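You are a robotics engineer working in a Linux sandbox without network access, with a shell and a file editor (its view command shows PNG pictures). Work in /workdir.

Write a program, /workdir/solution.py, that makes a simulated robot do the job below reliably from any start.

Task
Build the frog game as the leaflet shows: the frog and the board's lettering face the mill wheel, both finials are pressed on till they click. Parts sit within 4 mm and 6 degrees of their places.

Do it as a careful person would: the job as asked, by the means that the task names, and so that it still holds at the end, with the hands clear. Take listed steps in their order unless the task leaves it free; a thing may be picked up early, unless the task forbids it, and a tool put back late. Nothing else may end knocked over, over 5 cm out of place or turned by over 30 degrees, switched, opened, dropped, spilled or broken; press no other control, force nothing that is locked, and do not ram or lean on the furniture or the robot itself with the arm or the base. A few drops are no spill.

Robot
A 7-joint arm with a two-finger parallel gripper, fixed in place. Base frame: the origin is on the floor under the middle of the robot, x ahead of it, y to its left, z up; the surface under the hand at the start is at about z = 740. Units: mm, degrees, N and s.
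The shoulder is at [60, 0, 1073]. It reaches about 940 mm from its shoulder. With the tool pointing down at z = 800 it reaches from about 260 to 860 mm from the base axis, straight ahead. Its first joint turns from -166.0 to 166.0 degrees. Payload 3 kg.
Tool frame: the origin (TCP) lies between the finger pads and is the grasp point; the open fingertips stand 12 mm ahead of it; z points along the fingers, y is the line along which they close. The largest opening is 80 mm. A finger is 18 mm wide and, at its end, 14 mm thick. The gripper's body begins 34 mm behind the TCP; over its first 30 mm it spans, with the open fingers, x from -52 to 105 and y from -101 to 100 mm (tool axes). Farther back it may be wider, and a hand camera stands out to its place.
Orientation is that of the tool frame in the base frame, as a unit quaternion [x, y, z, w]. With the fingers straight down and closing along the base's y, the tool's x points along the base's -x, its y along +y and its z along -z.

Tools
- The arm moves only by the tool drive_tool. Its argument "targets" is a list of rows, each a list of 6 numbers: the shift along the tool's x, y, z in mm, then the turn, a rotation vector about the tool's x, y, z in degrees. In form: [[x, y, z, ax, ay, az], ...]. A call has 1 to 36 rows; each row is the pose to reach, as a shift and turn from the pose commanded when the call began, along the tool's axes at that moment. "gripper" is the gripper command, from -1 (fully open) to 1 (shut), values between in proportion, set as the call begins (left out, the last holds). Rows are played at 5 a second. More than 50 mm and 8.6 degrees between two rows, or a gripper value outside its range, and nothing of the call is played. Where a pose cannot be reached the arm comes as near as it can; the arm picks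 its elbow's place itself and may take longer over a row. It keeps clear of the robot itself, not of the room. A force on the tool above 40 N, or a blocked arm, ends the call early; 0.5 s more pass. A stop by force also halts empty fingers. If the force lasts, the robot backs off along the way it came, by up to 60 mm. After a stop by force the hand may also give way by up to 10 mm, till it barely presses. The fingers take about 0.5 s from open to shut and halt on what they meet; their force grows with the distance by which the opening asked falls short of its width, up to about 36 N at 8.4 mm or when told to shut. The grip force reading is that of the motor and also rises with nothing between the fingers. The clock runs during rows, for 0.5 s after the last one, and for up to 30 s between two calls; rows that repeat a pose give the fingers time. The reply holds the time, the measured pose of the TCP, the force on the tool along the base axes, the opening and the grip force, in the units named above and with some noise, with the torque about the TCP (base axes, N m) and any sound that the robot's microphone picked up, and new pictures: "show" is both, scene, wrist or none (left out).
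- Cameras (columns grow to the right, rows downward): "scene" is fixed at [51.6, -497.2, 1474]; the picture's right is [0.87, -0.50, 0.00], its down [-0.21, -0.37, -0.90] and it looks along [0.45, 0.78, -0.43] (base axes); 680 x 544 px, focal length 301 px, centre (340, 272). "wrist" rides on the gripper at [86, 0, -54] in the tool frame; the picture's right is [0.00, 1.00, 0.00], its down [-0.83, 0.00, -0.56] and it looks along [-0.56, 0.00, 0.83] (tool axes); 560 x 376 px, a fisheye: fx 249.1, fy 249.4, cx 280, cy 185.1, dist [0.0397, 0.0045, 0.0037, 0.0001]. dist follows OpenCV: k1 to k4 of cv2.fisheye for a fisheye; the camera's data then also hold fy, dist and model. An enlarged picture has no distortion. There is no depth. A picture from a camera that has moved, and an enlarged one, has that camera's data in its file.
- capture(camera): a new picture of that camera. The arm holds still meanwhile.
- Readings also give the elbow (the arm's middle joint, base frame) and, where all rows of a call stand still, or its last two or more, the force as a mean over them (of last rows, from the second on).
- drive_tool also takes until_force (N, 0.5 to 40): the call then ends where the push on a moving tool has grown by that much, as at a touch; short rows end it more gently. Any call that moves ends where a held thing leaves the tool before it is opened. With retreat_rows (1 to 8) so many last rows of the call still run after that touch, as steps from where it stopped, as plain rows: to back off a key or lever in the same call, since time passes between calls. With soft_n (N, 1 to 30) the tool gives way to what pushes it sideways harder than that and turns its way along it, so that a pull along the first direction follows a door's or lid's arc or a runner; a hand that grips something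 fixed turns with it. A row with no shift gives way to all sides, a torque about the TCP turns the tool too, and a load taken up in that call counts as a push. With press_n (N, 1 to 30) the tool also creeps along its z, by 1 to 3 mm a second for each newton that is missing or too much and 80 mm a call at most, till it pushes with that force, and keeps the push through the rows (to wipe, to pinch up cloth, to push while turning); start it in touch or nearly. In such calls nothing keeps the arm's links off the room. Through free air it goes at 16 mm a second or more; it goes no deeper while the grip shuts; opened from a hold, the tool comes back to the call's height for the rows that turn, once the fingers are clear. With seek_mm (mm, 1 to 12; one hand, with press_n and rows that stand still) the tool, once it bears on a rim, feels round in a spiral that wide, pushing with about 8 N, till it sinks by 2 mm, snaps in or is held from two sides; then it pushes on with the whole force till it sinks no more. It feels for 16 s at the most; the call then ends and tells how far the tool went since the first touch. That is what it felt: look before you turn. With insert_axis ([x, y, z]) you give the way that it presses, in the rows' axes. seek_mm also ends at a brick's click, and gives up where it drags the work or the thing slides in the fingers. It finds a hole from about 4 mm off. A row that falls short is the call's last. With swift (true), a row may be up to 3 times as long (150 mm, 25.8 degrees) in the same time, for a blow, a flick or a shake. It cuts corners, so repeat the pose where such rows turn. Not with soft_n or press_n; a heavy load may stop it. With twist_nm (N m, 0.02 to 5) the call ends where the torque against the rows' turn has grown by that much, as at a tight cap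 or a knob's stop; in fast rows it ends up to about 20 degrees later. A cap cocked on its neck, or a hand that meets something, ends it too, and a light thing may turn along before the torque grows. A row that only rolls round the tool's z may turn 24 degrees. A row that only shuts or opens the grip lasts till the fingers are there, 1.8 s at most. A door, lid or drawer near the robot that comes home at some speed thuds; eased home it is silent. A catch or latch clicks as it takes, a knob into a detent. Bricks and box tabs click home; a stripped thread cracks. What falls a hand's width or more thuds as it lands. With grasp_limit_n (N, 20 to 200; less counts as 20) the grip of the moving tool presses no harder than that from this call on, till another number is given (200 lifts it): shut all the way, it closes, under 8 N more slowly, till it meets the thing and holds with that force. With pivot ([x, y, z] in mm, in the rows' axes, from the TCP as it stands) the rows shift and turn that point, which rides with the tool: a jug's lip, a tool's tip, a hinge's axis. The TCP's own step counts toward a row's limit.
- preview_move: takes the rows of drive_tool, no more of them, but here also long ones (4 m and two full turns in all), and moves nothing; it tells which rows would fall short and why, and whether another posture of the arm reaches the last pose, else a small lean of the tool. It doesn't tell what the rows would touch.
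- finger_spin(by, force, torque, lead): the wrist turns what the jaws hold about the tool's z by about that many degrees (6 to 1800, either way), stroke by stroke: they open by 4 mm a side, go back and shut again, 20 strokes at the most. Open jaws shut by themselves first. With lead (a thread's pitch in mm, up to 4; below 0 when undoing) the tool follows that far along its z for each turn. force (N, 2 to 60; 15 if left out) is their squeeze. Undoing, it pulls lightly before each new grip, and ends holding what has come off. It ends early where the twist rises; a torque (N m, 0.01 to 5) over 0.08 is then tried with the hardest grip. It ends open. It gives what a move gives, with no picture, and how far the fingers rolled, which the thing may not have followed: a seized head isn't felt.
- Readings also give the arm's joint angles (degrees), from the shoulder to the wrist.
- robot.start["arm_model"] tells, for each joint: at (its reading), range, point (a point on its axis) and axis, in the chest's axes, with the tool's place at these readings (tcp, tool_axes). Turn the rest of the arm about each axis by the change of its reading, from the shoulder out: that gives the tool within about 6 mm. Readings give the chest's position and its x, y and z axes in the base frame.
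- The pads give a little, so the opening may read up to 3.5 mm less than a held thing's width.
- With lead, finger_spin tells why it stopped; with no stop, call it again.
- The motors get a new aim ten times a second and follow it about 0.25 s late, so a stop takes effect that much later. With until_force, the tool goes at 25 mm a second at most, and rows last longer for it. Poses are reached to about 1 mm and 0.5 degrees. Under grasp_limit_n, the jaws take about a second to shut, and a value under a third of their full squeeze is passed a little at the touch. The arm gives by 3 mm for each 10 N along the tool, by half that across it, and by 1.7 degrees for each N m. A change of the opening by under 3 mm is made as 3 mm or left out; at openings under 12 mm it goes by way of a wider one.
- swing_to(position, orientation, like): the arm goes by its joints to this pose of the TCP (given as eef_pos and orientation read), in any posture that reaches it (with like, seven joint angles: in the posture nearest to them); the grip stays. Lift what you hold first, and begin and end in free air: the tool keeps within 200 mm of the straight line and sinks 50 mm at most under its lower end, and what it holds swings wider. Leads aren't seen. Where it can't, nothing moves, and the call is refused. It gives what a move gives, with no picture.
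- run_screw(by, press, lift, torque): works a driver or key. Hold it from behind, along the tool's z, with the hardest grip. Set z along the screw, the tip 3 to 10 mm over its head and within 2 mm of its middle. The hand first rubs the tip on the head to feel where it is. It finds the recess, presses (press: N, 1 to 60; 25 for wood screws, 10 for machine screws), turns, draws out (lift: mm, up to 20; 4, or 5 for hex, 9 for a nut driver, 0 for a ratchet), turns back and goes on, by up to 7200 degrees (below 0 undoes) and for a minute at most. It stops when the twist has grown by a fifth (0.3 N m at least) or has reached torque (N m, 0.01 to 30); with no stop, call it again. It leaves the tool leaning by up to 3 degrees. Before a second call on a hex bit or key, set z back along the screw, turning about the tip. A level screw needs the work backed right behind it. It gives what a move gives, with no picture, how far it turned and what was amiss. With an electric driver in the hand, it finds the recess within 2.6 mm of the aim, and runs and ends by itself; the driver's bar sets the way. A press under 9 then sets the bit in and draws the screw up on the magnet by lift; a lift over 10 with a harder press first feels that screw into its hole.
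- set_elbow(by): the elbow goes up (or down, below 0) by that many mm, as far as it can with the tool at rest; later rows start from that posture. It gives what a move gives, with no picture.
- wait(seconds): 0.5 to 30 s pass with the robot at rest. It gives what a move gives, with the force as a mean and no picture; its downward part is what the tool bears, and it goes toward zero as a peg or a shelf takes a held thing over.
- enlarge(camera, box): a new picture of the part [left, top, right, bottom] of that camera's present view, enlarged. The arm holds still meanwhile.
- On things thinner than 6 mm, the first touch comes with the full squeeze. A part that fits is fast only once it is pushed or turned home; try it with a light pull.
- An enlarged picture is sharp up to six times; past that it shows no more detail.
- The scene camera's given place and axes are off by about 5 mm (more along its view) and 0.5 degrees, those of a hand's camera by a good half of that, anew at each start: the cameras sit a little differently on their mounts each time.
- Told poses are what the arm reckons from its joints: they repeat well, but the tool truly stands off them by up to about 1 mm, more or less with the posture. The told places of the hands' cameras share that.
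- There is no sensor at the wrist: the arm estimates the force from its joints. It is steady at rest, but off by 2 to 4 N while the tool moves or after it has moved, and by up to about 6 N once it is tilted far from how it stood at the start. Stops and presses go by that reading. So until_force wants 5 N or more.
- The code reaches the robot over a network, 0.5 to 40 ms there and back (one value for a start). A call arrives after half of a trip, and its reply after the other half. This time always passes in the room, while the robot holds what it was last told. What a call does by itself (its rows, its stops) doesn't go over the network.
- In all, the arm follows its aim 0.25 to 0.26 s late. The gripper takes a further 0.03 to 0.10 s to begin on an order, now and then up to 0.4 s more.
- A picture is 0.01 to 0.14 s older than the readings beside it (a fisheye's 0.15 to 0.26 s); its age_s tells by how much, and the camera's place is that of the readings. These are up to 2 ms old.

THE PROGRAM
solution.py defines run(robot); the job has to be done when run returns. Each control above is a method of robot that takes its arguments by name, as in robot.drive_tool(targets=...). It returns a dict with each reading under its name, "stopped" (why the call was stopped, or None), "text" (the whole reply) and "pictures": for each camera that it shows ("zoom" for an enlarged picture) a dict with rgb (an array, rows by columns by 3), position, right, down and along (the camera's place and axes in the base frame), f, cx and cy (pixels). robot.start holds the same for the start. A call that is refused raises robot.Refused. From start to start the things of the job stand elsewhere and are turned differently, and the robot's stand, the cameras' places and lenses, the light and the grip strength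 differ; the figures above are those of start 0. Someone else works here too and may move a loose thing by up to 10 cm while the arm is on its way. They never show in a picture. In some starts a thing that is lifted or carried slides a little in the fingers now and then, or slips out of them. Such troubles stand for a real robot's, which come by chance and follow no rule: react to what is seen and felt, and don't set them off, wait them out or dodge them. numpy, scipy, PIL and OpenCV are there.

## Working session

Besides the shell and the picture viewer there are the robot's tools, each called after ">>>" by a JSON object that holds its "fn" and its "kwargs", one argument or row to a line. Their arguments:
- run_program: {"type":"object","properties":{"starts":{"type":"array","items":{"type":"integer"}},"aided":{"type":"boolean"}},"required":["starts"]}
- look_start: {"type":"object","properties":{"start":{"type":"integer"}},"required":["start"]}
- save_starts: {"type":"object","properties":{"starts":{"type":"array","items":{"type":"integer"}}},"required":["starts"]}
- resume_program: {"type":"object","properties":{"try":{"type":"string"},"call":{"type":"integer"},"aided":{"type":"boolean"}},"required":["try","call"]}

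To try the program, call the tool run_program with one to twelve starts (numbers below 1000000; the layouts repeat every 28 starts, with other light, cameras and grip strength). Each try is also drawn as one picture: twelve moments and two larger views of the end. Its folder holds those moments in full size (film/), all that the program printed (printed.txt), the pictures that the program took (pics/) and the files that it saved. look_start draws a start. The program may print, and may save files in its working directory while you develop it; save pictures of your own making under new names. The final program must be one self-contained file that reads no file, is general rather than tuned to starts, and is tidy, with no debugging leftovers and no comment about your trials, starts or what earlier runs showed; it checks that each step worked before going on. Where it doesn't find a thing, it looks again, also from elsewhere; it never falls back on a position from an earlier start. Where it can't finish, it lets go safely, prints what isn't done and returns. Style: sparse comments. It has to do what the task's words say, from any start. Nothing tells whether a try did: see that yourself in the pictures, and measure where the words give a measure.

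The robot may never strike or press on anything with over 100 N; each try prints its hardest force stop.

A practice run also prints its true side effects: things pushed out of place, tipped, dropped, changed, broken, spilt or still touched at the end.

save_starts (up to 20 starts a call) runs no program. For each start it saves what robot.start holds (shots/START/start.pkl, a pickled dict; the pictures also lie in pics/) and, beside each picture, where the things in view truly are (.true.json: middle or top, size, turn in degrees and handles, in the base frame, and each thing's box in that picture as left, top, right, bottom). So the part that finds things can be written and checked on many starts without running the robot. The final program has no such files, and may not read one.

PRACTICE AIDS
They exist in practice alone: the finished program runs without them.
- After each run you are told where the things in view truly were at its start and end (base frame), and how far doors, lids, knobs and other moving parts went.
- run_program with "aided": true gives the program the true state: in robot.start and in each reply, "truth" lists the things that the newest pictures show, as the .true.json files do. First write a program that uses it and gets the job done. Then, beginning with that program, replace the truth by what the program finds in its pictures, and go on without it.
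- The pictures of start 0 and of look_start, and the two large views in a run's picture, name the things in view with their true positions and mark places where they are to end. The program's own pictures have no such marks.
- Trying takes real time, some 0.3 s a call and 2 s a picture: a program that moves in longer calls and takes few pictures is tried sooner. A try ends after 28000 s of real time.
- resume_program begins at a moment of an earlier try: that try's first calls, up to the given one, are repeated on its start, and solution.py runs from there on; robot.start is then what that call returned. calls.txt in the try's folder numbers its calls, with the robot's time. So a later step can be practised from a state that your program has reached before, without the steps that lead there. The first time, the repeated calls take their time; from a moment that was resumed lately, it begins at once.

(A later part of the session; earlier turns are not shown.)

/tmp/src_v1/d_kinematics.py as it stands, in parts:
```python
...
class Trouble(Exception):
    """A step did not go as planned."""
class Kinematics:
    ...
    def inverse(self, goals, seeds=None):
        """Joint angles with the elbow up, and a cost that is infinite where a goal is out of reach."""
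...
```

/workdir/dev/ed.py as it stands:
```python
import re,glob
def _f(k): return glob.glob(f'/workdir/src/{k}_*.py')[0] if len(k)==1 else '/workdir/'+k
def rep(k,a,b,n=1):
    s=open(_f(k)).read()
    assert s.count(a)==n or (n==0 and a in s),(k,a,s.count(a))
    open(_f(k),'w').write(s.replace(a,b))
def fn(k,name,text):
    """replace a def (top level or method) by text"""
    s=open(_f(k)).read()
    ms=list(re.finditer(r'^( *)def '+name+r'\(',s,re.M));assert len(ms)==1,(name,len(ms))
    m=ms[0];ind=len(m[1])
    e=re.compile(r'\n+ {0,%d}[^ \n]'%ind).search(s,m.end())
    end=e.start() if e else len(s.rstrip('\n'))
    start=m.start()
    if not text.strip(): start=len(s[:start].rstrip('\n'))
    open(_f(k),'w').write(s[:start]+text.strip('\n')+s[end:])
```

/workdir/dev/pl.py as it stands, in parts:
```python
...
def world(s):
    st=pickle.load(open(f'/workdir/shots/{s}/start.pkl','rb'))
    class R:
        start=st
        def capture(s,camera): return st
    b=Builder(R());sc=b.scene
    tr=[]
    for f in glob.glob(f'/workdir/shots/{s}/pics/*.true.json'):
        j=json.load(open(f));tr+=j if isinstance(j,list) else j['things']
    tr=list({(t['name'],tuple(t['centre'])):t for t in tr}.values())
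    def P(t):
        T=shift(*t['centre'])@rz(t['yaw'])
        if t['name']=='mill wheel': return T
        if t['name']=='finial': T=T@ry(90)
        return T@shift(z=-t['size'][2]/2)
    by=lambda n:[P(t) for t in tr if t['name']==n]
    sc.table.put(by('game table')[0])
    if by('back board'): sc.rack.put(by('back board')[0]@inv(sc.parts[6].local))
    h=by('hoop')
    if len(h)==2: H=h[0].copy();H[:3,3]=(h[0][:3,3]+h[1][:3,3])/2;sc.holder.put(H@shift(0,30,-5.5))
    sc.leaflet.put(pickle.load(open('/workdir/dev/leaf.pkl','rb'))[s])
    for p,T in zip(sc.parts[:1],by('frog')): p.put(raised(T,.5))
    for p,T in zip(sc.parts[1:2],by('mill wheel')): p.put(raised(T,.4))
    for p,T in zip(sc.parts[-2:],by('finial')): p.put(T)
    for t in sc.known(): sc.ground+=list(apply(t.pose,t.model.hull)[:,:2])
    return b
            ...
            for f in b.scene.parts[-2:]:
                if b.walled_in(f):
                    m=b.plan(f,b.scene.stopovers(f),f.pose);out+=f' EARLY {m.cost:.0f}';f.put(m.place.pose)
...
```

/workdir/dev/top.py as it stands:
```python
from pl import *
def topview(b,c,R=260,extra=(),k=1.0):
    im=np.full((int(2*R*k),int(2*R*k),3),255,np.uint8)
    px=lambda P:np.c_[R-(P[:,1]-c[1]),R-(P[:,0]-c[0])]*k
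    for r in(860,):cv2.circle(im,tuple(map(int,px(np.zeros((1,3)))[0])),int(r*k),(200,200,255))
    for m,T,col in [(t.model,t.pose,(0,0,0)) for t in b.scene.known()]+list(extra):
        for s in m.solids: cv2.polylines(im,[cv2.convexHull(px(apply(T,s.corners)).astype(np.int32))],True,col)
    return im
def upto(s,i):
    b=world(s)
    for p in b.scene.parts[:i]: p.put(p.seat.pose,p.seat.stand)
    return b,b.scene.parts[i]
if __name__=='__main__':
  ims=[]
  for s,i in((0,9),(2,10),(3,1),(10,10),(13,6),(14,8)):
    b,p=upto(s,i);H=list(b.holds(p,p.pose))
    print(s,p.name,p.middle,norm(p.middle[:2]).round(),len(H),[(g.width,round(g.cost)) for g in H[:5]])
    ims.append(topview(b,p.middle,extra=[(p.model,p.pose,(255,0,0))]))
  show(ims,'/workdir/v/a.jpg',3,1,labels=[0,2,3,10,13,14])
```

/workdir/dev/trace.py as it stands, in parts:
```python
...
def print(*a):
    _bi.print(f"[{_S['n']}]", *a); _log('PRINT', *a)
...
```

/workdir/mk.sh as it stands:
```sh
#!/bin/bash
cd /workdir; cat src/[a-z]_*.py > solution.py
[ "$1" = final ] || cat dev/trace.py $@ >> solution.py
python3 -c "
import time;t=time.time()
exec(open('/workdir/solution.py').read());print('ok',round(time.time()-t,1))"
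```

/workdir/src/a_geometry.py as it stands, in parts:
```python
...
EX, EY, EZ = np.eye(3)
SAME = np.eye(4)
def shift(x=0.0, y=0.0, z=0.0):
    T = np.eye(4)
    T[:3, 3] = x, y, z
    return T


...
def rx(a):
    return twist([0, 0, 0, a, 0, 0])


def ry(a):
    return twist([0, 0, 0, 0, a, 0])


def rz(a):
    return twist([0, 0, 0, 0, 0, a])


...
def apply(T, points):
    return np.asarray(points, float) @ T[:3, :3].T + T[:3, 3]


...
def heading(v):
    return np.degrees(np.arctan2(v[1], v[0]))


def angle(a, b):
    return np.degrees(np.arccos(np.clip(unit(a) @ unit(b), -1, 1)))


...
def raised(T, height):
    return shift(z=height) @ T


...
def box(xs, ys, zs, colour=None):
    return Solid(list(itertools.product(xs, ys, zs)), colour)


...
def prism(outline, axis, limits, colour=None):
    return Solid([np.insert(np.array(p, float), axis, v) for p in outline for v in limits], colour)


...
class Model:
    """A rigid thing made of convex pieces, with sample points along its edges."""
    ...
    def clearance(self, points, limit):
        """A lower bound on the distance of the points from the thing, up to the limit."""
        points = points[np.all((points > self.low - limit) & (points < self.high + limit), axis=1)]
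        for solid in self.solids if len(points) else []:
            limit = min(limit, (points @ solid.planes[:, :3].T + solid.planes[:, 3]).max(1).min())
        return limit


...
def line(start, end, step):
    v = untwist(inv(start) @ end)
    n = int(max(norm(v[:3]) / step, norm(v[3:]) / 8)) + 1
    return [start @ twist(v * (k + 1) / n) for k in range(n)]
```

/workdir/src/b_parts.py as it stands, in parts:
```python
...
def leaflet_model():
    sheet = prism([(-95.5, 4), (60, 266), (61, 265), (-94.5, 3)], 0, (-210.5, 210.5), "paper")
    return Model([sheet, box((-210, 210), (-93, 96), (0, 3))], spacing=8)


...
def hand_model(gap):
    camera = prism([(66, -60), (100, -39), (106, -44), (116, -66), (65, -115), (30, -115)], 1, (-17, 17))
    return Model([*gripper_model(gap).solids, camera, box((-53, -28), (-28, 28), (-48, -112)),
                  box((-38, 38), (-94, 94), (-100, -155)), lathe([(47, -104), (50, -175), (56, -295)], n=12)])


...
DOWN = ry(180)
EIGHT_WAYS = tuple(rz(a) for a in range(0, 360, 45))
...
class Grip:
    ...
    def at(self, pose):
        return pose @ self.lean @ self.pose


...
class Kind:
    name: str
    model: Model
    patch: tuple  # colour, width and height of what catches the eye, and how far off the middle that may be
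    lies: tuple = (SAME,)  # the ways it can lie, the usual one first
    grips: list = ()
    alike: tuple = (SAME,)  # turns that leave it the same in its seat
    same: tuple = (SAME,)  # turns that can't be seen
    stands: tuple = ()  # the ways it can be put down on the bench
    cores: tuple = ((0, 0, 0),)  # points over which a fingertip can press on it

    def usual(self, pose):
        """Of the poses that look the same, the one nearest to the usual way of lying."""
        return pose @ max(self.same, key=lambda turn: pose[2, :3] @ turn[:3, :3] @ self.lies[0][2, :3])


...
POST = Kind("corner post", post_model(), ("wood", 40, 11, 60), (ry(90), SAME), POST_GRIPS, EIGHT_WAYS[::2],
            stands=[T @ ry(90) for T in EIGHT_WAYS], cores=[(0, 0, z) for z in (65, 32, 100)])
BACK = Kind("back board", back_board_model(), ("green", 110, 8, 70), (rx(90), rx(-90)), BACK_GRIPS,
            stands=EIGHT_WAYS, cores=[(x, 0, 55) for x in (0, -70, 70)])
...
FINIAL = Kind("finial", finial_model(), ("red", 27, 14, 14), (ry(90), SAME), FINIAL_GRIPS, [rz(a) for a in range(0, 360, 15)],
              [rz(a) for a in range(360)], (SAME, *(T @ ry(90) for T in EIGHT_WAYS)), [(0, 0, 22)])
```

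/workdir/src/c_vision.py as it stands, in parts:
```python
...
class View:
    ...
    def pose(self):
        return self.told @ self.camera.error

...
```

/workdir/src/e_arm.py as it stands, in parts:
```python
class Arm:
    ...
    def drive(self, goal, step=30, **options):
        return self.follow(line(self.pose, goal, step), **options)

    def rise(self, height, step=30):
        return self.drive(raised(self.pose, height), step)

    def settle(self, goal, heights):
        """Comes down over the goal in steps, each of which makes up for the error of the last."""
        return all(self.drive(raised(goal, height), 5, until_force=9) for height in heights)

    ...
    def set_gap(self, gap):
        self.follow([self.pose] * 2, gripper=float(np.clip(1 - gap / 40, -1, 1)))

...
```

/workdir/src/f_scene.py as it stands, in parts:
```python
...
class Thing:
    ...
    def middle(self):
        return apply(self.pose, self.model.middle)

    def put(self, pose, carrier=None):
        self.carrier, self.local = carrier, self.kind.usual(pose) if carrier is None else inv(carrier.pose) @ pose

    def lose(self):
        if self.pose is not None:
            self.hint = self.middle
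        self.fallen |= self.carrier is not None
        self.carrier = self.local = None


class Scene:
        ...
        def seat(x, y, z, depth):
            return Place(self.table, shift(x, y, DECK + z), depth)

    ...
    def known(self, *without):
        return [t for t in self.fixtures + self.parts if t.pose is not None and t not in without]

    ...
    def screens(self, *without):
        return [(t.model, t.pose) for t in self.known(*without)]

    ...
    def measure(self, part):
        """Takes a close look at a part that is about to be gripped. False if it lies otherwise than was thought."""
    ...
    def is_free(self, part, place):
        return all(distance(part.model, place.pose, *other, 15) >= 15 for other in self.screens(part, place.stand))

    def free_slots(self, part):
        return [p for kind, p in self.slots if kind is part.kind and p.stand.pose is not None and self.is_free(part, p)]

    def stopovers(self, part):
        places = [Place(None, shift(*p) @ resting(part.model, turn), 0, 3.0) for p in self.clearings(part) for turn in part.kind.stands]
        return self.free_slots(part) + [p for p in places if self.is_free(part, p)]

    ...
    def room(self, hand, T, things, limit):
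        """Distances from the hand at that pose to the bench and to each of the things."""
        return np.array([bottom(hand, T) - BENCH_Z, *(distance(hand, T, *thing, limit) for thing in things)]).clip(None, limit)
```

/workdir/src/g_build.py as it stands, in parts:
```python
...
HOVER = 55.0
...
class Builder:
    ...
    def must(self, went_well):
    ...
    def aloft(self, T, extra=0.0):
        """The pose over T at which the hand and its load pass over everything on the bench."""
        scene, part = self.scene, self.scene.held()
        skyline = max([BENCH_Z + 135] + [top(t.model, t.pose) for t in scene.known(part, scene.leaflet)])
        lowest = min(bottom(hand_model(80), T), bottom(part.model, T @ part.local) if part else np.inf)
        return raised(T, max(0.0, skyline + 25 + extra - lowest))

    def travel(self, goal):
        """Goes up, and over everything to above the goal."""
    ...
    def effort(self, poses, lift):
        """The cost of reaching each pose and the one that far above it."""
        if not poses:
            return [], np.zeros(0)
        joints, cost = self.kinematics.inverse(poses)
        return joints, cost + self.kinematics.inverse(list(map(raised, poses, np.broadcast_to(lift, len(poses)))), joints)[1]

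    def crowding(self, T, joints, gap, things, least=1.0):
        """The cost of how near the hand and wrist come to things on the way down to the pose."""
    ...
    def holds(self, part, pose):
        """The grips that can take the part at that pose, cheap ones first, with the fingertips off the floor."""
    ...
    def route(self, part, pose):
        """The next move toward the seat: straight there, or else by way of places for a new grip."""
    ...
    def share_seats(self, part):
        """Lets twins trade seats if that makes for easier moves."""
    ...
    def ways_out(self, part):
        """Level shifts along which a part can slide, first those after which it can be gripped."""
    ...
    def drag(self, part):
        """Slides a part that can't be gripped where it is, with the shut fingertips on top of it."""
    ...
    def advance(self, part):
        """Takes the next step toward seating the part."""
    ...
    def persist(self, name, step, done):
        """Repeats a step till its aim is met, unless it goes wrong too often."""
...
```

View /workdir/v/a.jpg

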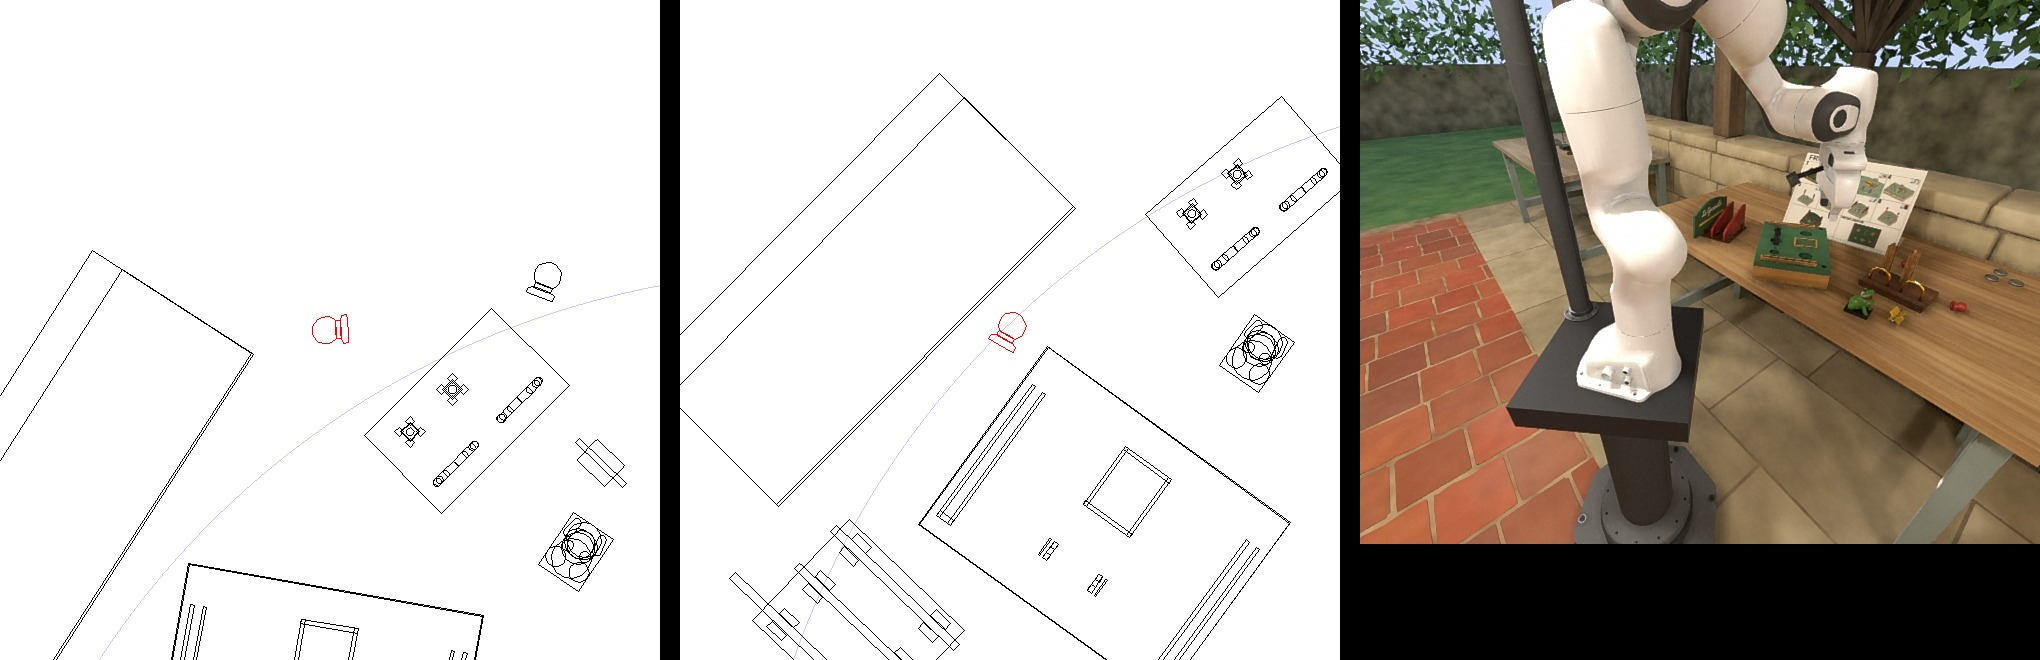

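```bash
cd /workdir && cat > dev/t1.py <<'E'
from top import *
class Stop(Exception): pass
def trydrag(b,p):
    def tv(goal):
        f=sys._getframe(1).f_locals
        print('  way',f['way'],'touch',goal[:3,3].round(),'tilt',angle(goal[:3,2],-EZ).round(),'mid',p.middle.round());raise Stop
    b.travel=tv;t=time.time()
    try: b.drag(p)
    except Stop: pass
    except Trouble as e: print('  trouble',e)
    print('  %.1fs'%(time.time()-t))
if __name__=='__main__':
  for s,i,j in ((10,6,10),(10,9,10),(0,4,9),(0,6,9),(0,9,9)):
    b,_=upto(s,i);f=b.scene.parts[j]
    print(s,i,f.middle.round(),'holds',[(g.width,round(g.cost,1)) for g in b.holds(f,f.pose)][:5])
    trydrag(b,f)
E
cd dev && timeout 550 python3 t1.py
```

```text
10 6 [801. 489. 754.] holds []
  trouble there is no way to get at it
  0.1s
10 9 [801. 489. 754.] holds []
  trouble there is no way to get at it
  0.1s
0 4 [615. 595. 754.] holds []
  way [  28.47 -106.25    0.  ] touch [624. 594. 782.] tilt 15.0 mid [615. 595. 754.]
  0.7s
0 6 [615. 595. 754.] holds []
  trouble there is no way to get at it
  0.2s
0 9 [615. 595. 754.] holds []
  trouble there is no way to get at it
  0.2s
```

```bash
cd /workdir && cat > dev/t2.py <<'E'
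from top import *
b,_=upto(10,6);f=b.scene.parts[10]
K=b.kinematics
print(K.limits, f.middle, apply(f.pose,[0,0,22]))
h=heading(f.middle-K.shoulder)
others=b.scene.screens(f)
for z in (754,767):
  for tilt in (30,35,40,45,48,52,56,60):
    for flip in (0,180):
        rs=np.arange(860,910,1.)
        P=[shift(*K.shoulder[:2])@rz(h)@shift(r,0,z)@ry(-tilt)@DOWN@rz(flip) for r in rs]
        q,c=K.inverse(P);q2,c2=b.effort(P,HOVER)
        ok=np.isfinite(c);ok2=np.isfinite(c2)
        if ok.any():
            k=np.flatnonzero(ok)[-1]
            print(z,tilt,flip,rs[k],rs[ok2].max() if ok2.any() else None,q[k].round(),b.scene.room(hand_model(0),P[k],others,30)[:5],b.crowding(P[k],q[k],0,others))
print(norm((f.middle-K.shoulder)[:2]))
E
cd dev && timeout 550 python3 t2.py
```

```text
[[-164.  -99. -164.    6. -164.  -33. -209.]
 [ 164.   99.  164.  174.  164.  179.  119.]] [800.94 488.85 754.  ] [800.65 492.99 754.  ]
754 30 0 874.0 874.0 [33. 87. -0. 33. -0. 30.  0.] [ -2.23  30.    30.   -10.09  30.  ] inf
754 30 180 874.0 874.0 [  33.   87.    0.   33.   -0.   30. -180.] [-0.99 30.   30.   10.15 30.  ] inf
754 35 0 880.0 880.0 [33. 87. -0. 35. -0. 23. -0.] [-11.41  30.    30.   -10.43  30.  ] inf
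754 35 180 880.0 880.0 [  33.   87.    0.   35.   -0.   23. -180.] [-1.11 30.   30.   10.36 30.  ] inf
754 40 0 885.0 885.0 [33. 89. -0. 34. -0. 17. -0.] [-20.43  30.    30.   -10.12  30.  ] inf
754 40 180 885.0 885.0 [  33.   89.    0.   34.   -0.   17. -180.] [-1.11 30.   30.    9.05 30.  ] inf
754 45 0 887.0 887.0 [33. 90. -0. 34. -0. 10. -0.] [-29.84  30.    30.    -9.2   30.  ] inf
754 45 180 887.0 887.0 [  33.   90.    0.   34.   -0.   10. -180.] [-0.99 30.   30.    7.14 30.  ] inf
754 48 0 887.0 887.0 [33. 91. -0. 35. -0.  6. -0.] [-35.33  30.    30.   -10.99  30.  ] inf
754 48 180 887.0 887.0 [  33.   91.    0.   35.   -0.    6. -180.] [-0.87 30.   30.    3.73 30.  ] inf
754 52 0 885.0 885.0 [33. 91.  0. 36. -0.  0. -0.] [-42.44  30.    30.   -10.01  30.  ] inf
754 52 180 885.0 885.0 [  33.   91.    0.   36.   -0.    0. -180.] [-0.64 30.   30.   -1.59 30.  ] inf
754 56 0 881.0 881.0 [33. 92.  0. 39. -0. -6.  0.] [-49.27  30.    30.   -10.73  30.  ] inf
754 56 180 881.0 881.0 [  33.   92.    0.   39.   -0.   -6. -180.] [-3.1  30.   30.   -8.63 30.  ] inf
754 60 0 875.0 875.0 [ 33.  92.   0.  41.  -0. -13.   0.] [-55.8   30.    30.   -10.68  30.  ] inf
754 60 180 875.0 875.0 [  33.   92.    0.   41.   -0.  -13. -180.] [ -7.9   30.    30.   -11.05  30.  ] inf
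767 30 0 877.0 877.0 [33. 85. -0. 34. -0. 31.  0.] [ 10.77  30.    30.   -10.77  30.  ] inf
767 30 180 877.0 877.0 [  33.   85.    0.   34.   -0.   31. -180.] [12.01 30.   30.   19.33 30.  ] inf
767 35 0 884.0 884.0 [33. 86. -0. 34. -0. 24. -0.] [  1.59  30.    30.   -10.14  30.  ] inf
767 35 180 884.0 884.0 [  33.   86.    0.   34.   -0.   24. -180.] [11.89 30.   30.   18.77 30.  ] inf
767 40 0 889.0 889.0 [33. 88. -0. 34. -0. 18. -0.] [ -7.43  30.    30.   -10.22  30.  ] inf
767 40 180 889.0 889.0 [  33.   88.    0.   34.   -0.   18. -180.] [11.89 30.   30.   18.   30.  ] inf
767 45 0 891.0 891.0 [33. 89. -0. 35. -0. 11. -0.] [-16.84  30.    30.   -14.28  30.  ] inf
767 45 180 891.0 891.0 [  33.   89.    0.   35.   -0.   11. -180.] [12.01 30.   30.   14.59 30.  ] inf
767 48 0 892.0 892.0 [33. 90. -0. 34. -0.  8. -0.] [-22.33  30.    30.   -14.86  30.  ] inf
767 48 180 892.0 892.0 [  33.   90.    0.   34.   -0.    8. -180.] [12.13 30.   30.   12.85 30.  ] inf
767 52 0 891.0 891.0 [33. 91.  0. 34. -0.  2. -0.] [-29.44  30.    30.   -14.73  30.  ] inf
767 52 180 891.0 891.0 [  33.   91.    0.   34.   -0.    2. -180.] [12.36 30.   30.    9.19 30.  ] inf
767 56 0 888.0 888.0 [33. 92.  0. 36. -0. -4. -0.] [-36.27  30.    30.   -14.15  30.  ] inf
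767 56 180 888.0 888.0 [  33.   92.    0.   36.   -0.   -4. -180.] [ 9.9  30.   30.    4.19 30.  ] inf
767 60 0 882.0 882.0 [ 33.  92.   0.  39.  -0. -11.   0.] [-42.8   30.    30.   -10.56  30.  ] inf
767 60 180 882.0 882.0 [  33.   92.    0.   39.   -0.  -11. -180.] [ 5.1  30.   30.   -3.21 30.  ] inf
887.7510322952112
```

```bash
cd /workdir && cat > dev/t2.py <<'E'
from top import *
b,_=upto(0,4);f=b.scene.parts[9]
K=b.kinematics
c=apply(f.pose,[0,0,22]);ax=heading(f.pose[:3,2])
print(c,ax)
others=b.scene.screens(f);names=['bench']+[t.name for t in b.scene.known(f)]
for short in (0,4,8,10):
  R=[]
  for az in range(-40,41,5):
    for tilt in range(-40,41,4):
      for roll in (0,-10,10,-20,20):
       for dx in (0,-5,5):
        for flip in (0,180):
          T=shift(*c)@rz(ax+az+flip)@ry(tilt)@rx(roll)@shift(dx,0,short)@DOWN
          r=b.scene.room(hand_model(40),T,others[:4],12)
          R.append((r.min().round(1),az,tilt,roll,dx,flip,r[[0,1,4]].round(1)))
  R.sort(key=lambda r:-r[0])
  print(short,*R[:4],sep='\n ')
  print(' best dx0',next(r for r in R if r[4]==0))
E
cd dev && timeout 550 python3 t2.py
```

```text
[618.33 592.5  754.  ] -29.999999999999996
0
 (np.float64(-0.3), 30, -12, 0, 5, 180, array([ 1.4, -0.2, -0.3]))
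 (np.float64(-0.4), 20, 16, 0, 0, 0, array([-0.1,  0.4, -0.4]))
 (np.float64(-0.4), 25, 20, 0, -5, 0, array([ 1.3,  2.5, -0.4]))
 (np.float64(-0.4), 25, 36, 0, -5, 0, array([ 1.8,  3.1, -0.4]))
 best dx0 (np.float64(-0.4), 20, 16, 0, 0, 0, array([-0.1,  0.4, -0.4]))
4
 (np.float64(-0.3), -5, 40, 0, 0, 0, array([ 2. ,  2.6, -0.3]))
 (np.float64(-0.3), 5, 32, 0, -5, 0, array([ 5. ,  0.3, -0.3]))
 (np.float64(-0.3), 5, 36, 0, -5, 0, array([ 5.1,  3.2, -0.3]))
 (np.float64(-0.3), 10, -24, 0, 0, 180, array([ 2.9,  1.7, -0.3]))
 best dx0 (np.float64(-0.3), -5, 40, 0, 0, 0, array([ 2. ,  2.6, -0.3]))
8
 (np.float64(-0.2), 10, 28, 0, -5, 0, array([ 8.5,  2. , -0.2]))
 (np.float64(-0.2), 15, 36, 10, -5, 0, array([ 3.6,  5. , -0.2]))
 (np.float64(-0.2), 30, -16, -10, 5, 180, array([ 3.4,  1.8, -0.2]))
 (np.float64(-0.2), 30, 12, 0, -5, 0, array([ 9.2,  1.7, -0.2]))
 best dx0 (np.float64(-0.3), 15, 28, 10, 0, 0, array([ 1. ,  5.3, -0.3]))
10
 (np.float64(0.4), 40, 12, 10, -5, 0, array([5.4, 4.7, 0.4]))
 (np.float64(0.1), 40, -8, -10, 0, 180, array([4.9, 1.1, 0.1]))
 (np.float64(0.0), 15, 20, 10, 0, 0, array([3.5, 2.1, 0. ]))
 (np.float64(0.0), 40, 8, 10, -5, 0, array([5.6, 0. , 4.3]))
 best dx0 (np.float64(0.1), 40, -8, -10, 0, 180, array([4.9, 1.1, 0.1]))
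```

```bash
cd /workdir && cat > dev/t2.py <<'E'
from top import *
b,_=upto(10,6);f=b.scene.parts[10];part=f;pose=f.pose;scene=b.scene;others=scene.screens(f)
found = [g for g in part.kind.grips if (T := pose @ g.pose)[2, 2] < -0.55 and abs(T[2, 1]) < 0.5]
joints, costs = b.effort([g.at(pose) for g in found], HOVER)
for k in np.flatnonzero(np.isfinite(costs)):
    g=found[k];T=g.at(pose)
    print(g.width,g.cost,T[:3,3],T[:3,2],T[:3,1],joints[k].round())
    for s in (0,3,6,9): print('   ',s,scene.room(hand_model(round(g.opening)),raised(T,s),[*others[:4],(f.model,pose)],12),b.crowding(raised(T,s),joints[k],g.opening,others))
E
cd dev && timeout 550 python3 t2.py
```

```text
36 4.45 [801.14 486.   754.  ] [ 0.68  0.26 -0.69] [ 0.21 -0.97 -0.15] [  35.   90.   -8.   33.  -21.   13. -131.]
    0 [-6.98 12.   12.   -5.   12.    7.42] inf
    3 [-3.98 12.   12.   -2.51 12.    7.86] inf
    6 [-0.98 12.   12.   -1.61 12.    8.3 ] inf
    9 [ 2.02 12.   12.    0.55 12.    8.74] inf
36 4.45 [801.14 486.   754.  ] [ 0.59  0.42 -0.69] [ 0.46 -0.88 -0.15] [  32.   90.    3.   36.    3.    8. -176.]
    0 [-6.98 12.   12.    2.09 12.    7.51] inf
    3 [-3.98 12.   12.    4.37 12.    6.5 ] inf
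    6 [-0.98 12.   12.    5.22 12.    6.5 ] inf
    9 [ 2.02 12.   12.    7.79 12.    6.5 ] inf
36 4.25 [801.14 486.   754.  ] [ 0.59  0.4  -0.71] [ 0.56 -0.83 -0.  ] [  33.   90.    1.   36.    1.   10. -182.]
    0 [-0.99 12.   12.    6.11 12.    5.95] inf
    3 [ 2.01 12.   12.    7.42 12.    6.28] inf
    6 [ 5.01 12.   12.    8.89 12.    5.44] inf
    9 [ 8.01 12.   12.   10.59 12.    5.44] inf
36 4.45 [801.14 486.   754.  ] [ 0.61  0.39 -0.69] [ 0.64 -0.75  0.15] [  34.   90.   -1.   36.   -1.    8. -189.]
    0 [-6.98 12.   12.    6.69 12.    7.36] inf
    3 [-3.98 12.   12.    7.76 12.    7.45] inf
    6 [-0.98 12.   12.    9.51 12.    6.85] inf
    9 [ 2.02 12.   12.   10.99 12.    6.85] inf
36 4.45 [801.14 486.   754.  ] [ 0.68  0.26 -0.69] [-0.21  0.97  0.15] [ 35.  90.  -8.  33. -21.  13.  49.]
    0 [-33.02  12.    12.   -10.64  12.     7.42] inf
    3 [-30.02  12.    12.   -10.2   12.     7.86] inf
    6 [-27.02  12.    12.    -9.76  12.     8.3 ] inf
    9 [-24.02  12.    12.    -9.32  12.     8.74] inf
36 4.45 [801.14 486.   754.  ] [ 0.59  0.42 -0.69] [-0.46  0.88  0.15] [32. 90.  3. 36.  3.  8.  4.]
    0 [-33.02  12.    12.   -11.36  12.     7.51] inf
    3 [-30.02  12.    12.   -11.76  12.     6.5 ] inf
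    6 [-27.02  12.    12.   -12.05  12.     6.5 ] inf
    9 [-24.02  12.    12.   -12.69  12.     6.5 ] inf
36 4.25 [801.14 486.   754.  ] [ 0.59  0.4  -0.71] [-0.56  0.83  0.  ] [33. 90.  1. 36.  1. 10. -2.]
    0 [-29.84  12.    12.    -9.56  12.     5.95] inf
    3 [-26.84  12.    12.   -10.49  12.     6.28] inf
    6 [-23.84  12.    12.   -10.18  12.     5.44] inf
    9 [-20.84  12.    12.    -9.47  12.     5.44] inf
36 4.45 [801.14 486.   754.  ] [ 0.61  0.39 -0.69] [-0.64  0.75 -0.15] [34. 90. -1. 36. -1.  8. -9.]
    0 [-33.02  12.    12.    -9.27  12.     7.36] inf
    3 [-30.02  12.    12.   -10.44  12.     7.45] inf
    6 [-27.02  12.    12.   -10.27  12.     6.85] inf
    9 [-24.02  12.    12.   -10.5   12.     6.85] inf
36 6.95 [797.76 484.73 757.46] [ 0.68  0.26 -0.69] [ 0.21 -0.97 -0.15] [  36.   86.  -10.   41.  -23.   10. -128.]
    0 [-3.52 12.   12.   -4.02 12.    7.42] inf
    3 [-0.52 12.   12.   -2.75 12.    7.86] inf
    6 [ 2.48 12.   12.   -0.63 12.    8.3 ] inf
    9 [ 5.48 12.   12.    1.13 12.    8.74] inf
36 7.116666666666667 [797.22 484.69 756.81] [ 0.78  0.26 -0.56] [ 0.24 -0.96 -0.12] [  42.   90.  -30.   40.  -27.    1. -107.]
    0 [-3.02 12.   12.   -9.27 12.    7.43] inf
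    3 [-0.02 12.   12.   -6.53 12.    7.79] inf
    6 [ 2.98 12.   12.   -4.98 12.    8.15] inf
    9 [ 5.98 12.   12.   -2.56 12.    8.51] inf
36 6.783333333333333 [798.83 484.11 758.01] [ 0.46  0.38 -0.8 ] [ 0.43 -0.89 -0.17] [  33.   88.    1.   33.    8.   22. -177.]
    0 [-4.04 12.   12.    9.35 12.    6.61] inf
    3 [-1.04 12.   12.   10.74 12.    6.61] inf
    6 [ 1.96 12.   12.   11.94 12.    6.61] inf
    9 [ 4.96 12.   12.   12.   12.    6.61] inf
36 6.95 [798.21 483.9  757.46] [ 0.59  0.42 -0.69] [ 0.46 -0.88 -0.15] [  32.   86.    3.   43.    3.    5. -176.]
    0 [-3.52 12.   12.    2.68 12.    6.73] inf
    3 [-0.52 12.   12.    4.23 12.    6.43] inf
    6 [ 2.48 12.   12.    5.74 12.    6.58] inf
    9 [ 5.48 12.   12.    7.08 12.    7.06] inf
36 6.75 [797.8  484.85 757.54] [ 0.67  0.23 -0.71] [ 0.33 -0.95 -0.  ] [  35.   86.   -8.   39.  -27.   13. -137.]
    0 [ 2.54 12.   12.    5.75 12.    6.44] inf
    3 [ 5.54 12.   12.    8.13 12.    6.44] inf
    6 [ 8.54 12.   12.    8.3  12.    6.44] inf
    9 [11.54 12.   12.   10.83 12.    6.35] inf
36 7.116666666666667 [797.69 483.72 756.81] [ 0.69  0.46 -0.56] [ 0.48 -0.87 -0.12] [  33.   91.    1.   39.   -1.   -6. -172.]
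    0 [-3.02 12.   12.   -7.64 12.    6.75] inf
    3 [-0.02 12.   12.   -5.19 12.    6.82] inf
    6 [ 2.98 12.   12.   -3.73 12.    6.82] inf
    9 [ 5.98 12.   12.   -1.28 12.    6.82] inf
36 6.916666666666667 [797.27 484.67 756.87] [ 0.77  0.27 -0.57] [ 0.33 -0.95 -0.  ] [  42.   90.  -28.   40.  -26.    1. -119.]
    0 [ 0.98 12.   12.   -3.62 12.    6.44] inf
    3 [ 3.98 12.   12.   -2.17 12.    6.44] inf
    6 [ 6.98 12.   12.    0.29 12.    6.44] inf
    9 [ 9.98 12.   12.    1.74 12.    6.44] inf
36 6.75 [798.21 484.03 757.54] [ 0.59  0.4  -0.71] [ 0.56 -0.83 -0.  ] [  33.   86.    1.   42.    1.    7. -182.]
    0 [ 2.54 12.   12.    5.42 12.    5.9 ] inf
    3 [ 5.54 12.   12.    8.13 12.    6.07] inf
    6 [ 8.54 12.   12.    8.3  12.    6.37] inf
    9 [11.54 12.   12.   10.97 12.    7.14] inf
36 6.95 [797.69 484.93 757.46] [ 0.69  0.21 -0.69] [ 0.43 -0.89  0.15] [  36.   86.   -9.   39.  -31.   13. -143.]
    0 [-3.52 12.   12.    7.94 12.    6.67] inf
    3 [-0.52 12.   12.    8.38 12.    7.01] inf
    6 [ 2.48 12.   12.   10.5  12.    6.83] inf
    9 [ 5.48 12.   12.   11.61 12.    6.32] inf
36 6.916666666666667 [797.74 483.71 756.87] [ 0.68  0.46 -0.57] [ 0.56 -0.83 -0.  ] [  32.   91.    2.   40.   -1.   -5. -182.]
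    0 [ 0.98 12.   12.   -4.86 12.    6.32] inf
    3 [ 3.98 12.   12.   -2.84 12.    6.46] inf
    6 [ 6.98 12.   12.   -0.38 12.    6.57] inf
    9 [ 9.98 12.   12.    1.34 12.    6.57] inf
36 7.116666666666667 [797.24 484.63 756.81] [ 0.78  0.28 -0.56] [ 0.41 -0.91  0.12] [  43.   91.  -31.   41.  -19.   -0. -130.]
    0 [-3.02 12.   12.   -3.11 12.    6.95] inf
    3 [-0.02 12.   12.   -1.09 12.    7.28] inf
    6 [ 2.98 12.   12.    0.93 12.    6.9 ] inf
    9 [ 5.98 12.   12.    3.39 12.    6.57] inf
36 6.783333333333333 [798.51 484.57 758.01] [ 0.52  0.29 -0.8 ] [ 0.66 -0.73  0.17] [  34.   88.   -1.   34.   -6.   22. -187.]
    0 [-4.04 12.   12.   12.   12.    7.11] inf
    3 [-1.04 12.   12.   12.   12.    7.11] inf
    6 [ 1.96 12.   12.   12.   12.    7.11] inf
    9 [ 4.96 12.   12.   12.   12.    7.11] inf
36 6.95 [798.09 484.08 757.46] [ 0.61  0.39 -0.69] [ 0.64 -0.75  0.15] [  34.   86.   -1.   43.   -1.    5. -189.]
    0 [-3.52 12.   12.    5.99 12.    6.72] inf
    3 [-0.52 12.   12.    8.45 12.    6.72] inf
    6 [ 2.48 12.   12.    8.8  12.    6.72] inf
    9 [ 5.48 12.   12.   11.62 12.    6.72] inf
36 7.116666666666667 [797.73 483.66 756.81] [ 0.68  0.47 -0.56] [ 0.63 -0.77  0.12] [  32.   91.    4.   39.   -2.   -6. -191.]
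    0 [-3.02 12.   12.   -5.05 12.    6.29] inf
    3 [-0.02 12.   12.   -2.75 12.    6.29] inf
    6 [ 2.98 12.   12.   -0.29 12.    6.29] inf
    9 [ 5.98 12.   12.    1.8  12.    6.29] inf
36 7.116666666666667 [797.22 484.69 756.81] [ 0.78  0.26 -0.56] [-0.24  0.96  0.12] [ 42.  90. -30.  40. -27.   1.  73.]
    0 [-47.37  12.    12.   -11.65  12.     7.43] inf
    3 [-44.37  12.    12.   -11.46  12.     7.79] inf
    6 [-41.37  12.    12.   -11.45  12.     8.15] inf
    9 [-38.37  12.    12.   -11.61  12.     8.51] inf
36 6.95 [797.76 484.73 757.46] [ 0.68  0.26 -0.69] [-0.21  0.97  0.15] [ 36.  86. -10.  41. -23.  10.  52.]
    0 [-29.56  12.    12.   -10.64  12.     7.42] inf
    3 [-26.56  12.    12.   -10.2   12.     7.86] inf
    6 [-23.56  12.    12.    -9.76  12.     8.3 ] inf
    9 [-20.56  12.    12.    -9.32  12.     8.74] inf
36 6.916666666666667 [797.27 484.67 756.87] [ 0.77  0.27 -0.57] [-0.33  0.95 -0.  ] [ 42.  90. -28.  40. -26.   1.  61.]
    0 [-44.72  12.    12.   -15.23  12.     6.44] inf
    3 [-41.72  12.    12.   -15.28  12.     6.44] inf
    6 [-38.72  12.    12.   -16.15  12.     6.44] inf
    9 [-35.72  12.    12.   -15.98  12.     6.44] inf
36 7.116666666666667 [797.69 483.72 756.81] [ 0.69  0.46 -0.56] [-0.48  0.87  0.12] [33. 91.  1. 39. -1. -6.  8.]
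    0 [-47.37  12.    12.    -9.66  12.     6.75] inf
    3 [-44.37  12.    12.   -10.8   12.     6.82] inf
    6 [-41.37  12.    12.   -11.56  12.     6.82] inf
    9 [-38.37  12.    12.   -11.42  12.     6.82] inf
36 6.75 [797.8  484.85 757.54] [ 0.67  0.23 -0.71] [-0.33  0.95 -0.  ] [ 35.  86.  -8.  39. -27.  13.  43.]
    0 [-26.31  12.    12.   -14.74  12.     6.44] inf
    3 [-23.31  12.    12.   -14.74  12.     6.44] inf
    6 [-20.31  12.    12.   -14.74  12.     6.44] inf
    9 [-17.31  12.    12.   -14.74  12.     6.35] inf
36 6.95 [798.21 483.9  757.46] [ 0.59  0.42 -0.69] [-0.46  0.88  0.15] [32. 86.  3. 43.  3.  5.  4.]
    0 [-29.56  12.    12.    -8.17  12.     6.73] inf
    3 [-26.56  12.    12.   -10.73  12.     6.43] inf
    6 [-23.56  12.    12.    -9.84  12.     6.58] inf
    9 [-20.56  12.    12.    -9.84  12.     7.06] inf
36 6.783333333333333 [798.83 484.11 758.01] [ 0.46  0.38 -0.8 ] [-0.43  0.89  0.17] [33. 88.  1. 33.  8. 22.  3.]
    0 [-11.    12.    12.   -10.63  12.     6.61] inf
    3 [ -8.    12.    12.   -10.17  12.     6.61] inf
    6 [-5.   12.   12.   -9.36 12.    6.61] inf
    9 [ -2.    12.    12.   -10.78  12.     6.61] inf
36 7.116666666666667 [797.24 484.63 756.81] [ 0.78  0.28 -0.56] [-0.41  0.91 -0.12] [ 43.  91. -31.  41. -19.  -0.  50.]
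    0 [-47.37  12.    12.   -10.78  12.     6.95] inf
    3 [-44.37  12.    12.   -11.92  12.     7.28] inf
    6 [-41.37  12.    12.   -13.05  12.     6.9 ] inf
    9 [-38.37  12.    12.   -12.69  12.     6.57] inf
36 6.916666666666667 [797.74 483.71 756.87] [ 0.68  0.46 -0.57] [-0.56  0.83  0.  ] [32. 91.  2. 40. -1. -5. -2.]
    0 [-44.72  12.    12.    -9.49  12.     6.32] inf
    3 [-41.72  12.    12.   -10.37  12.     6.46] inf
    6 [-38.72  12.    12.   -10.35  12.     6.57] inf
    9 [-35.72  12.    12.    -9.47  12.     6.57] inf
36 7.116666666666667 [798.4  482.9  756.81] [ 0.55  0.62 -0.56] [-0.69  0.72  0.12] [ 25.  90.  28.  39.  33.   2. -61.]
    0 [-47.37  12.    12.    -9.02  12.     7.08] inf
    3 [-44.37  12.    12.    -9.86  12.     5.97] inf
    6 [-41.37  12.    12.   -10.71  12.     5.55] inf
    9 [-38.37  12.    12.   -10.25  12.     4.82] inf
36 6.95 [797.69 484.93 757.46] [ 0.69  0.21 -0.69] [-0.43  0.89 -0.15] [ 36.  86.  -9.  39. -31.  13.  37.]
    0 [-29.56  12.    12.   -10.35  12.     6.67] inf
    3 [-26.56  12.    12.   -10.    12.     7.01] inf
    6 [-23.56  12.    12.   -10.64  12.     6.83] inf
    9 [-20.56  12.    12.   -11.08  12.     6.32] inf
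36 6.75 [798.21 484.03 757.54] [ 0.59  0.4  -0.71] [-0.56  0.83  0.  ] [33. 86.  1. 42.  1.  7. -2.]
    0 [-26.31  12.    12.    -9.96  12.     5.9 ] inf
    3 [-23.31  12.    12.   -10.71  12.     6.07] inf
    6 [-20.31  12.    12.    -9.79  12.     6.37] inf
    9 [-17.31  12.    12.    -8.86  12.     7.14] inf
36 6.95 [798.85 483.21 757.46] [ 0.46  0.56 -0.69] [-0.67  0.73  0.15] [ 31.  87.   8.  38.  34.  14. -41.]
    0 [-29.56  12.    12.    -8.87  12.     7.08] inf
    3 [-26.56  12.    12.   -10.73  12.     5.68] inf
    6 [-23.56  12.    12.   -10.64  12.     5.36] inf
    9 [-20.56  12.    12.   -10.07  12.     4.7 ] inf
36 7.116666666666667 [797.73 483.66 756.81] [ 0.68  0.47 -0.56] [-0.63  0.77 -0.12] [ 32.  91.   4.  39.  -2.  -6. -11.]
    0 [-47.37  12.    12.    -9.02  12.     6.29] inf
    3 [-44.37  12.    12.    -9.86  12.     6.29] inf
    6 [-41.37  12.    12.   -10.71  12.     6.29] inf
    9 [-38.37  12.    12.   -10.25  12.     6.29] inf
36 6.916666666666667 [798.45 482.91 756.87] [ 0.54  0.62 -0.57] [-0.75  0.66  0.  ] [ 27.  89.  23.  38.  39.   4. -70.]
    0 [-44.72  12.    12.    -9.49  12.     6.68] inf
    3 [-41.72  12.    12.   -10.37  12.     5.81] inf
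    6 [-38.72  12.    12.   -10.35  12.     4.94] inf
    9 [-35.72  12.    12.    -9.47  12.     4.83] inf
36 6.95 [798.09 484.08 757.46] [ 0.61  0.39 -0.69] [-0.64  0.75 -0.15] [34. 86. -1. 43. -1.  5. -9.]
    0 [-29.56  12.    12.    -9.98  12.     6.72] inf
    3 [-26.56  12.    12.   -10.73  12.     6.72] inf
    6 [-23.56  12.    12.   -10.64  12.     6.72] inf
    9 [-20.56  12.    12.   -10.07  12.     6.72] inf
36 6.75 [798.82 483.34 757.54] [ 0.46  0.53 -0.71] [-0.75  0.66  0.  ] [ 31.  86.   7.  39.  29.  14. -46.]
    0 [-26.31  12.    12.    -9.96  12.     6.11] inf
    3 [-23.31  12.    12.   -10.71  12.     5.92] inf
    6 [-20.31  12.    12.    -9.79  12.     5.19] inf
    9 [-17.31  12.    12.    -8.86  12.     5.  ] inf
36 6.783333333333333 [798.51 484.57 758.01] [ 0.52  0.29 -0.8 ] [-0.66  0.73 -0.17] [34. 88. -1. 34. -6. 22. -7.]
    0 [-11.    12.    12.   -10.63  12.     7.11] inf
    3 [ -8.    12.    12.   -10.25  12.     7.11] inf
    6 [ -5.    12.    12.   -10.72  12.     7.11] inf
    9 [ -2.    12.    12.   -10.78  12.     7.11] inf
36 7.116666666666667 [798.45 482.86 756.81] [ 0.54  0.63 -0.56] [-0.8   0.58 -0.12] [ 28.  89.  23.  37.  44.   5. -83.]
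    0 [-47.37  12.    12.    -9.02  12.     6.51] inf
    3 [-44.37  12.    12.    -9.86  12.     6.51] inf
    6 [-41.37  12.    12.   -10.71  12.     6.51] inf
    9 [-38.37  12.    12.   -10.25  12.     6.51] inf
36 6.95 [798.69 483.35 757.46] [ 0.49  0.53 -0.69] [-0.81  0.56 -0.15] [ 31.  86.   9.  40.  27.  11. -56.]
    0 [-29.56  12.    12.    -9.98  12.     7.15] inf
    3 [-26.56  12.    12.   -10.73  12.     7.15] inf
    6 [-23.56  12.    12.   -10.64  12.     7.09] inf
    9 [-20.56  12.    12.   -10.07  12.     7.15] inf
```

```bash
cd /workdir && cat > /tmp/e.py <<'E'
import sys;sys.path.insert(0,'/workdir/dev')
from ed import *
rep('b','''    return Model([sheet, box((-210, 210), (-93, 96), (0, 3))], spacing=8)''','''    return Model([sheet, prism([(-93, 0), (-93, 3), (61, 263), (96, 0)], 0, (-209.5, 209.5))], spacing=8)''')
fn('g','walled_in','''
    def access(self, part, poses):
        """The cost of getting at the part if others stood at the given poses; None takes one away."""
        kept = {p: (p.carrier, p.local) for p in poses}
        for p in poses:
            p.carrier, p.local = None, poses[p]
        costs = [grip.cost for grip in itertools.islice(self.holds(part, part.pose), 6)]
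        cost = min(costs) if costs else 20 if self.plan_drag(part) else np.inf
        for p in poses:
            p.carrier, p.local = kept[p]
        return cost
''')
fn('g','drag','''
    def plan_drag(self, part):
        """Where to put the fingertips on top of the part, and the shift to slide it by."""
        pose, gap, others, touches = part.pose, part.kind.straddle, self.scene.screens(part), []
        for k, core in enumerate(apply(pose, part.kind.cores)):
            crown = next(p for h in range(200) if part.model.clearance(apply(inv(pose), [p := core + h * EZ]), 1) > 0)
            origin = shift(*crown - gap / 4 * EZ) @ rz(heading(crown - self.kinematics.shoulder))
            touches += [(k + abs(tilt) / 30, origin @ rz(a) @ DOWN @ ry(tilt) @ shift(np.clip(tilt / 3, -9, 9), 0, -12))
                        for a in range(0, 360, 10) for tilt in range(-45, 46, 9)]
        extra, poses = zip(*touches)
        joints, costs = self.effort(poses, HOVER)
        costs += [e + self.crowding(T, q, gap, others) if np.isfinite(c) else c for e, T, q, c in zip(extra, poses, joints, costs)]
        choices = np.argsort(costs)[:min(40, np.isfinite(costs).sum())]
        for way in self.ways_out(part) if len(choices) else ():
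            for k in choices:
                path = line(poses[k], shift(*way) @ poses[k], 20)
                if all(c + self.crowding(T, q, gap, others) < np.inf for T, q, c in zip(path, *self.kinematics.inverse(path, joints[k]))):
                    return shift(*-part.middle) @ poses[k], way

    def drag(self, part):
        """Slides a part that can't be gripped where it is."""
        arm, scene, plan = self.arm, self.scene, self.plan_drag(part)
        if plan is None:
            part.lose()
            raise Trouble("there is no way to get at it")
        touch, way = plan
        self.travel(shift(*part.middle) @ touch)
        arm.set_gap(80)
        self.must(arm.drive(shift(*part.middle + HOVER * EZ) @ touch, 12))
        if not scene.measure(part):
            return
        touch = shift(*part.middle) @ touch
        arm.set_gap(part.kind.straddle)
        self.must(arm.settle(touch, (35, 20)))
        arm.drive(raised(touch, -10), 1.5, until_force=6)
        arm.drive(shift(*way) @ arm.pose, 4.5, press_n=7, insert_axis=(-arm.pose[2, :3]).tolist())
        part.put(shift(*way) @ part.pose)
        part.lose()
        arm.rise(6, 2)
        self.must(arm.rise(HOVER, 10))
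        self.must(arm.drive(self.aloft(arm.pose), gripper=-1))
''')
rep('b','''    cores: tuple = ((0, 0, 0),)  # points over which a fingertip can press on it
''','''    cores: tuple = ((0, 0, 0),)  # points over which the fingertips can press on it
    straddle: float = 0.0  # their opening for that
''')
rep('b','''(SAME, *(T @ ry(90) for T in EIGHT_WAYS)), [(0, 0, 22)])''','''(SAME, *(T @ ry(90) for T in EIGHT_WAYS)), [(0, 0, 22)], 19)''')
fn('g','install','''
    def put_aside(self, part):
        part.detour = True
        self.persist(part.name, lambda: self.advance(part), lambda: not part.detour)

    def fetch_finials(self):
        """Brings in finials that would be out of reach once the posts and boards stand."""
        scene = self.scene
        built = {p: p.seat.pose for p in scene.parts if p.kind is not FINIAL}
        for finial in [p for p in scene.known() if p.kind is FINIAL and not p.seated]:
            posts = [p for p in scene.parts if p.carrier is scene.holder]
            if self.access(finial, built) > self.access(finial, dict.fromkeys(posts)) + 4:
                for post in posts:
                    if self.access(finial, {}) == self.access(finial, {p: built[p] for p in posts}) == np.inf:
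                        self.put_aside(post)
                if self.access(finial, built) > self.access(finial, {}) + 4:
                    self.put_aside(finial)

    def install(self, part):
        if part.kind in (POST, BACK):
            self.fetch_finials()
        if part.pose is not None and not part.seated:
            self.share_seats(part)
        self.persist(part.name, lambda: self.advance(part), lambda: part.done)
''')
rep('f','''        return self.free_slots(part) + [p for p in places if self.is_free(part, p)]''',
'''        slots = [] if part.kind is POST and part.detour else self.free_slots(part)
        return slots + [p for p in places if self.is_free(part, p)]''')
s=open('/workdir/dev/pl.py').read()
s=s[:s.index("if __name__")]+'''
def sim(b,p,until):
    out=''
    for _ in range(4):
        if until(): break
        t=time.time();c=b.route(p,p.pose)
        out+=f' {p.name[:2]}'
        if not c:
            d=b.plan_drag(p)
            if not d: return out+' NONE'
            out+=f' DRAG{norm(d[1]):.0f}({time.time()-t:.0f}s)';p.put(shift(*d[1])@p.pose);continue
        out+='%.0f:%d%s'%(c.cost,angle(c.grip.at(p.pose)[:3,2],-EZ)+.5,'L'*int(c.grip.lean[2,2]<.999))
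        if c.place.stand is not p.seat.stand: out+=f'[w{c.grip.width:.0f}>{c.place.stand and c.place.stand.name} {angle(c.place.pose[:3,2],EZ):.0f} {time.time()-t:.0f}s]'
        p.put(c.place.pose,c.place.stand);p.detour=False
    return out
if __name__=='__main__':
  for s in map(int,sys.argv[1:]) if sys.argv[1:] else range(28):
    b=world(s);out=[f'{s:2d}:']
    def aside(p): p.detour=True;out.append(' ASIDE'+sim(b,p,lambda:not p.detour))
    b.put_aside=aside
    for p in b.scene.parts:
        if p.kind is POST or p.kind is BACK: b.fetch_finials()
        if p.pose is not None: b.share_seats(p)
        out.append(f' {p.name[:4]} ?' if p.pose is None else sim(b,p,lambda:p.seated))
        p.put(p.seat.pose,p.seat.stand)
    print(''.join(out),flush=True)
'''
open('/workdir/dev/pl.py','w').write(s)
E
python3 /tmp/e.py && ./mk.sh && cd dev && (timeout 550 python3 pl.py 0 & timeout 550 python3 pl.py 10; wait)
```

```text
[0] ok 0.8
 0: fr1:0 mi1:0 ho3:28 ho0:10 co0:0 co1:12 ba0:8 si1:0 si1:8 fi NONE fi11:0[w26>None 90 17s] fi3:45
10: fr1:0 mi1:0 ho3:28 ho0:10 ASIDE co0:0 ASIDE fi18:37[w36>None 90 20s] co0:0 ba0:0 si1:8 si0:0 fi12:27[w26>None 90 21s] fi3:45 fi3:45
```

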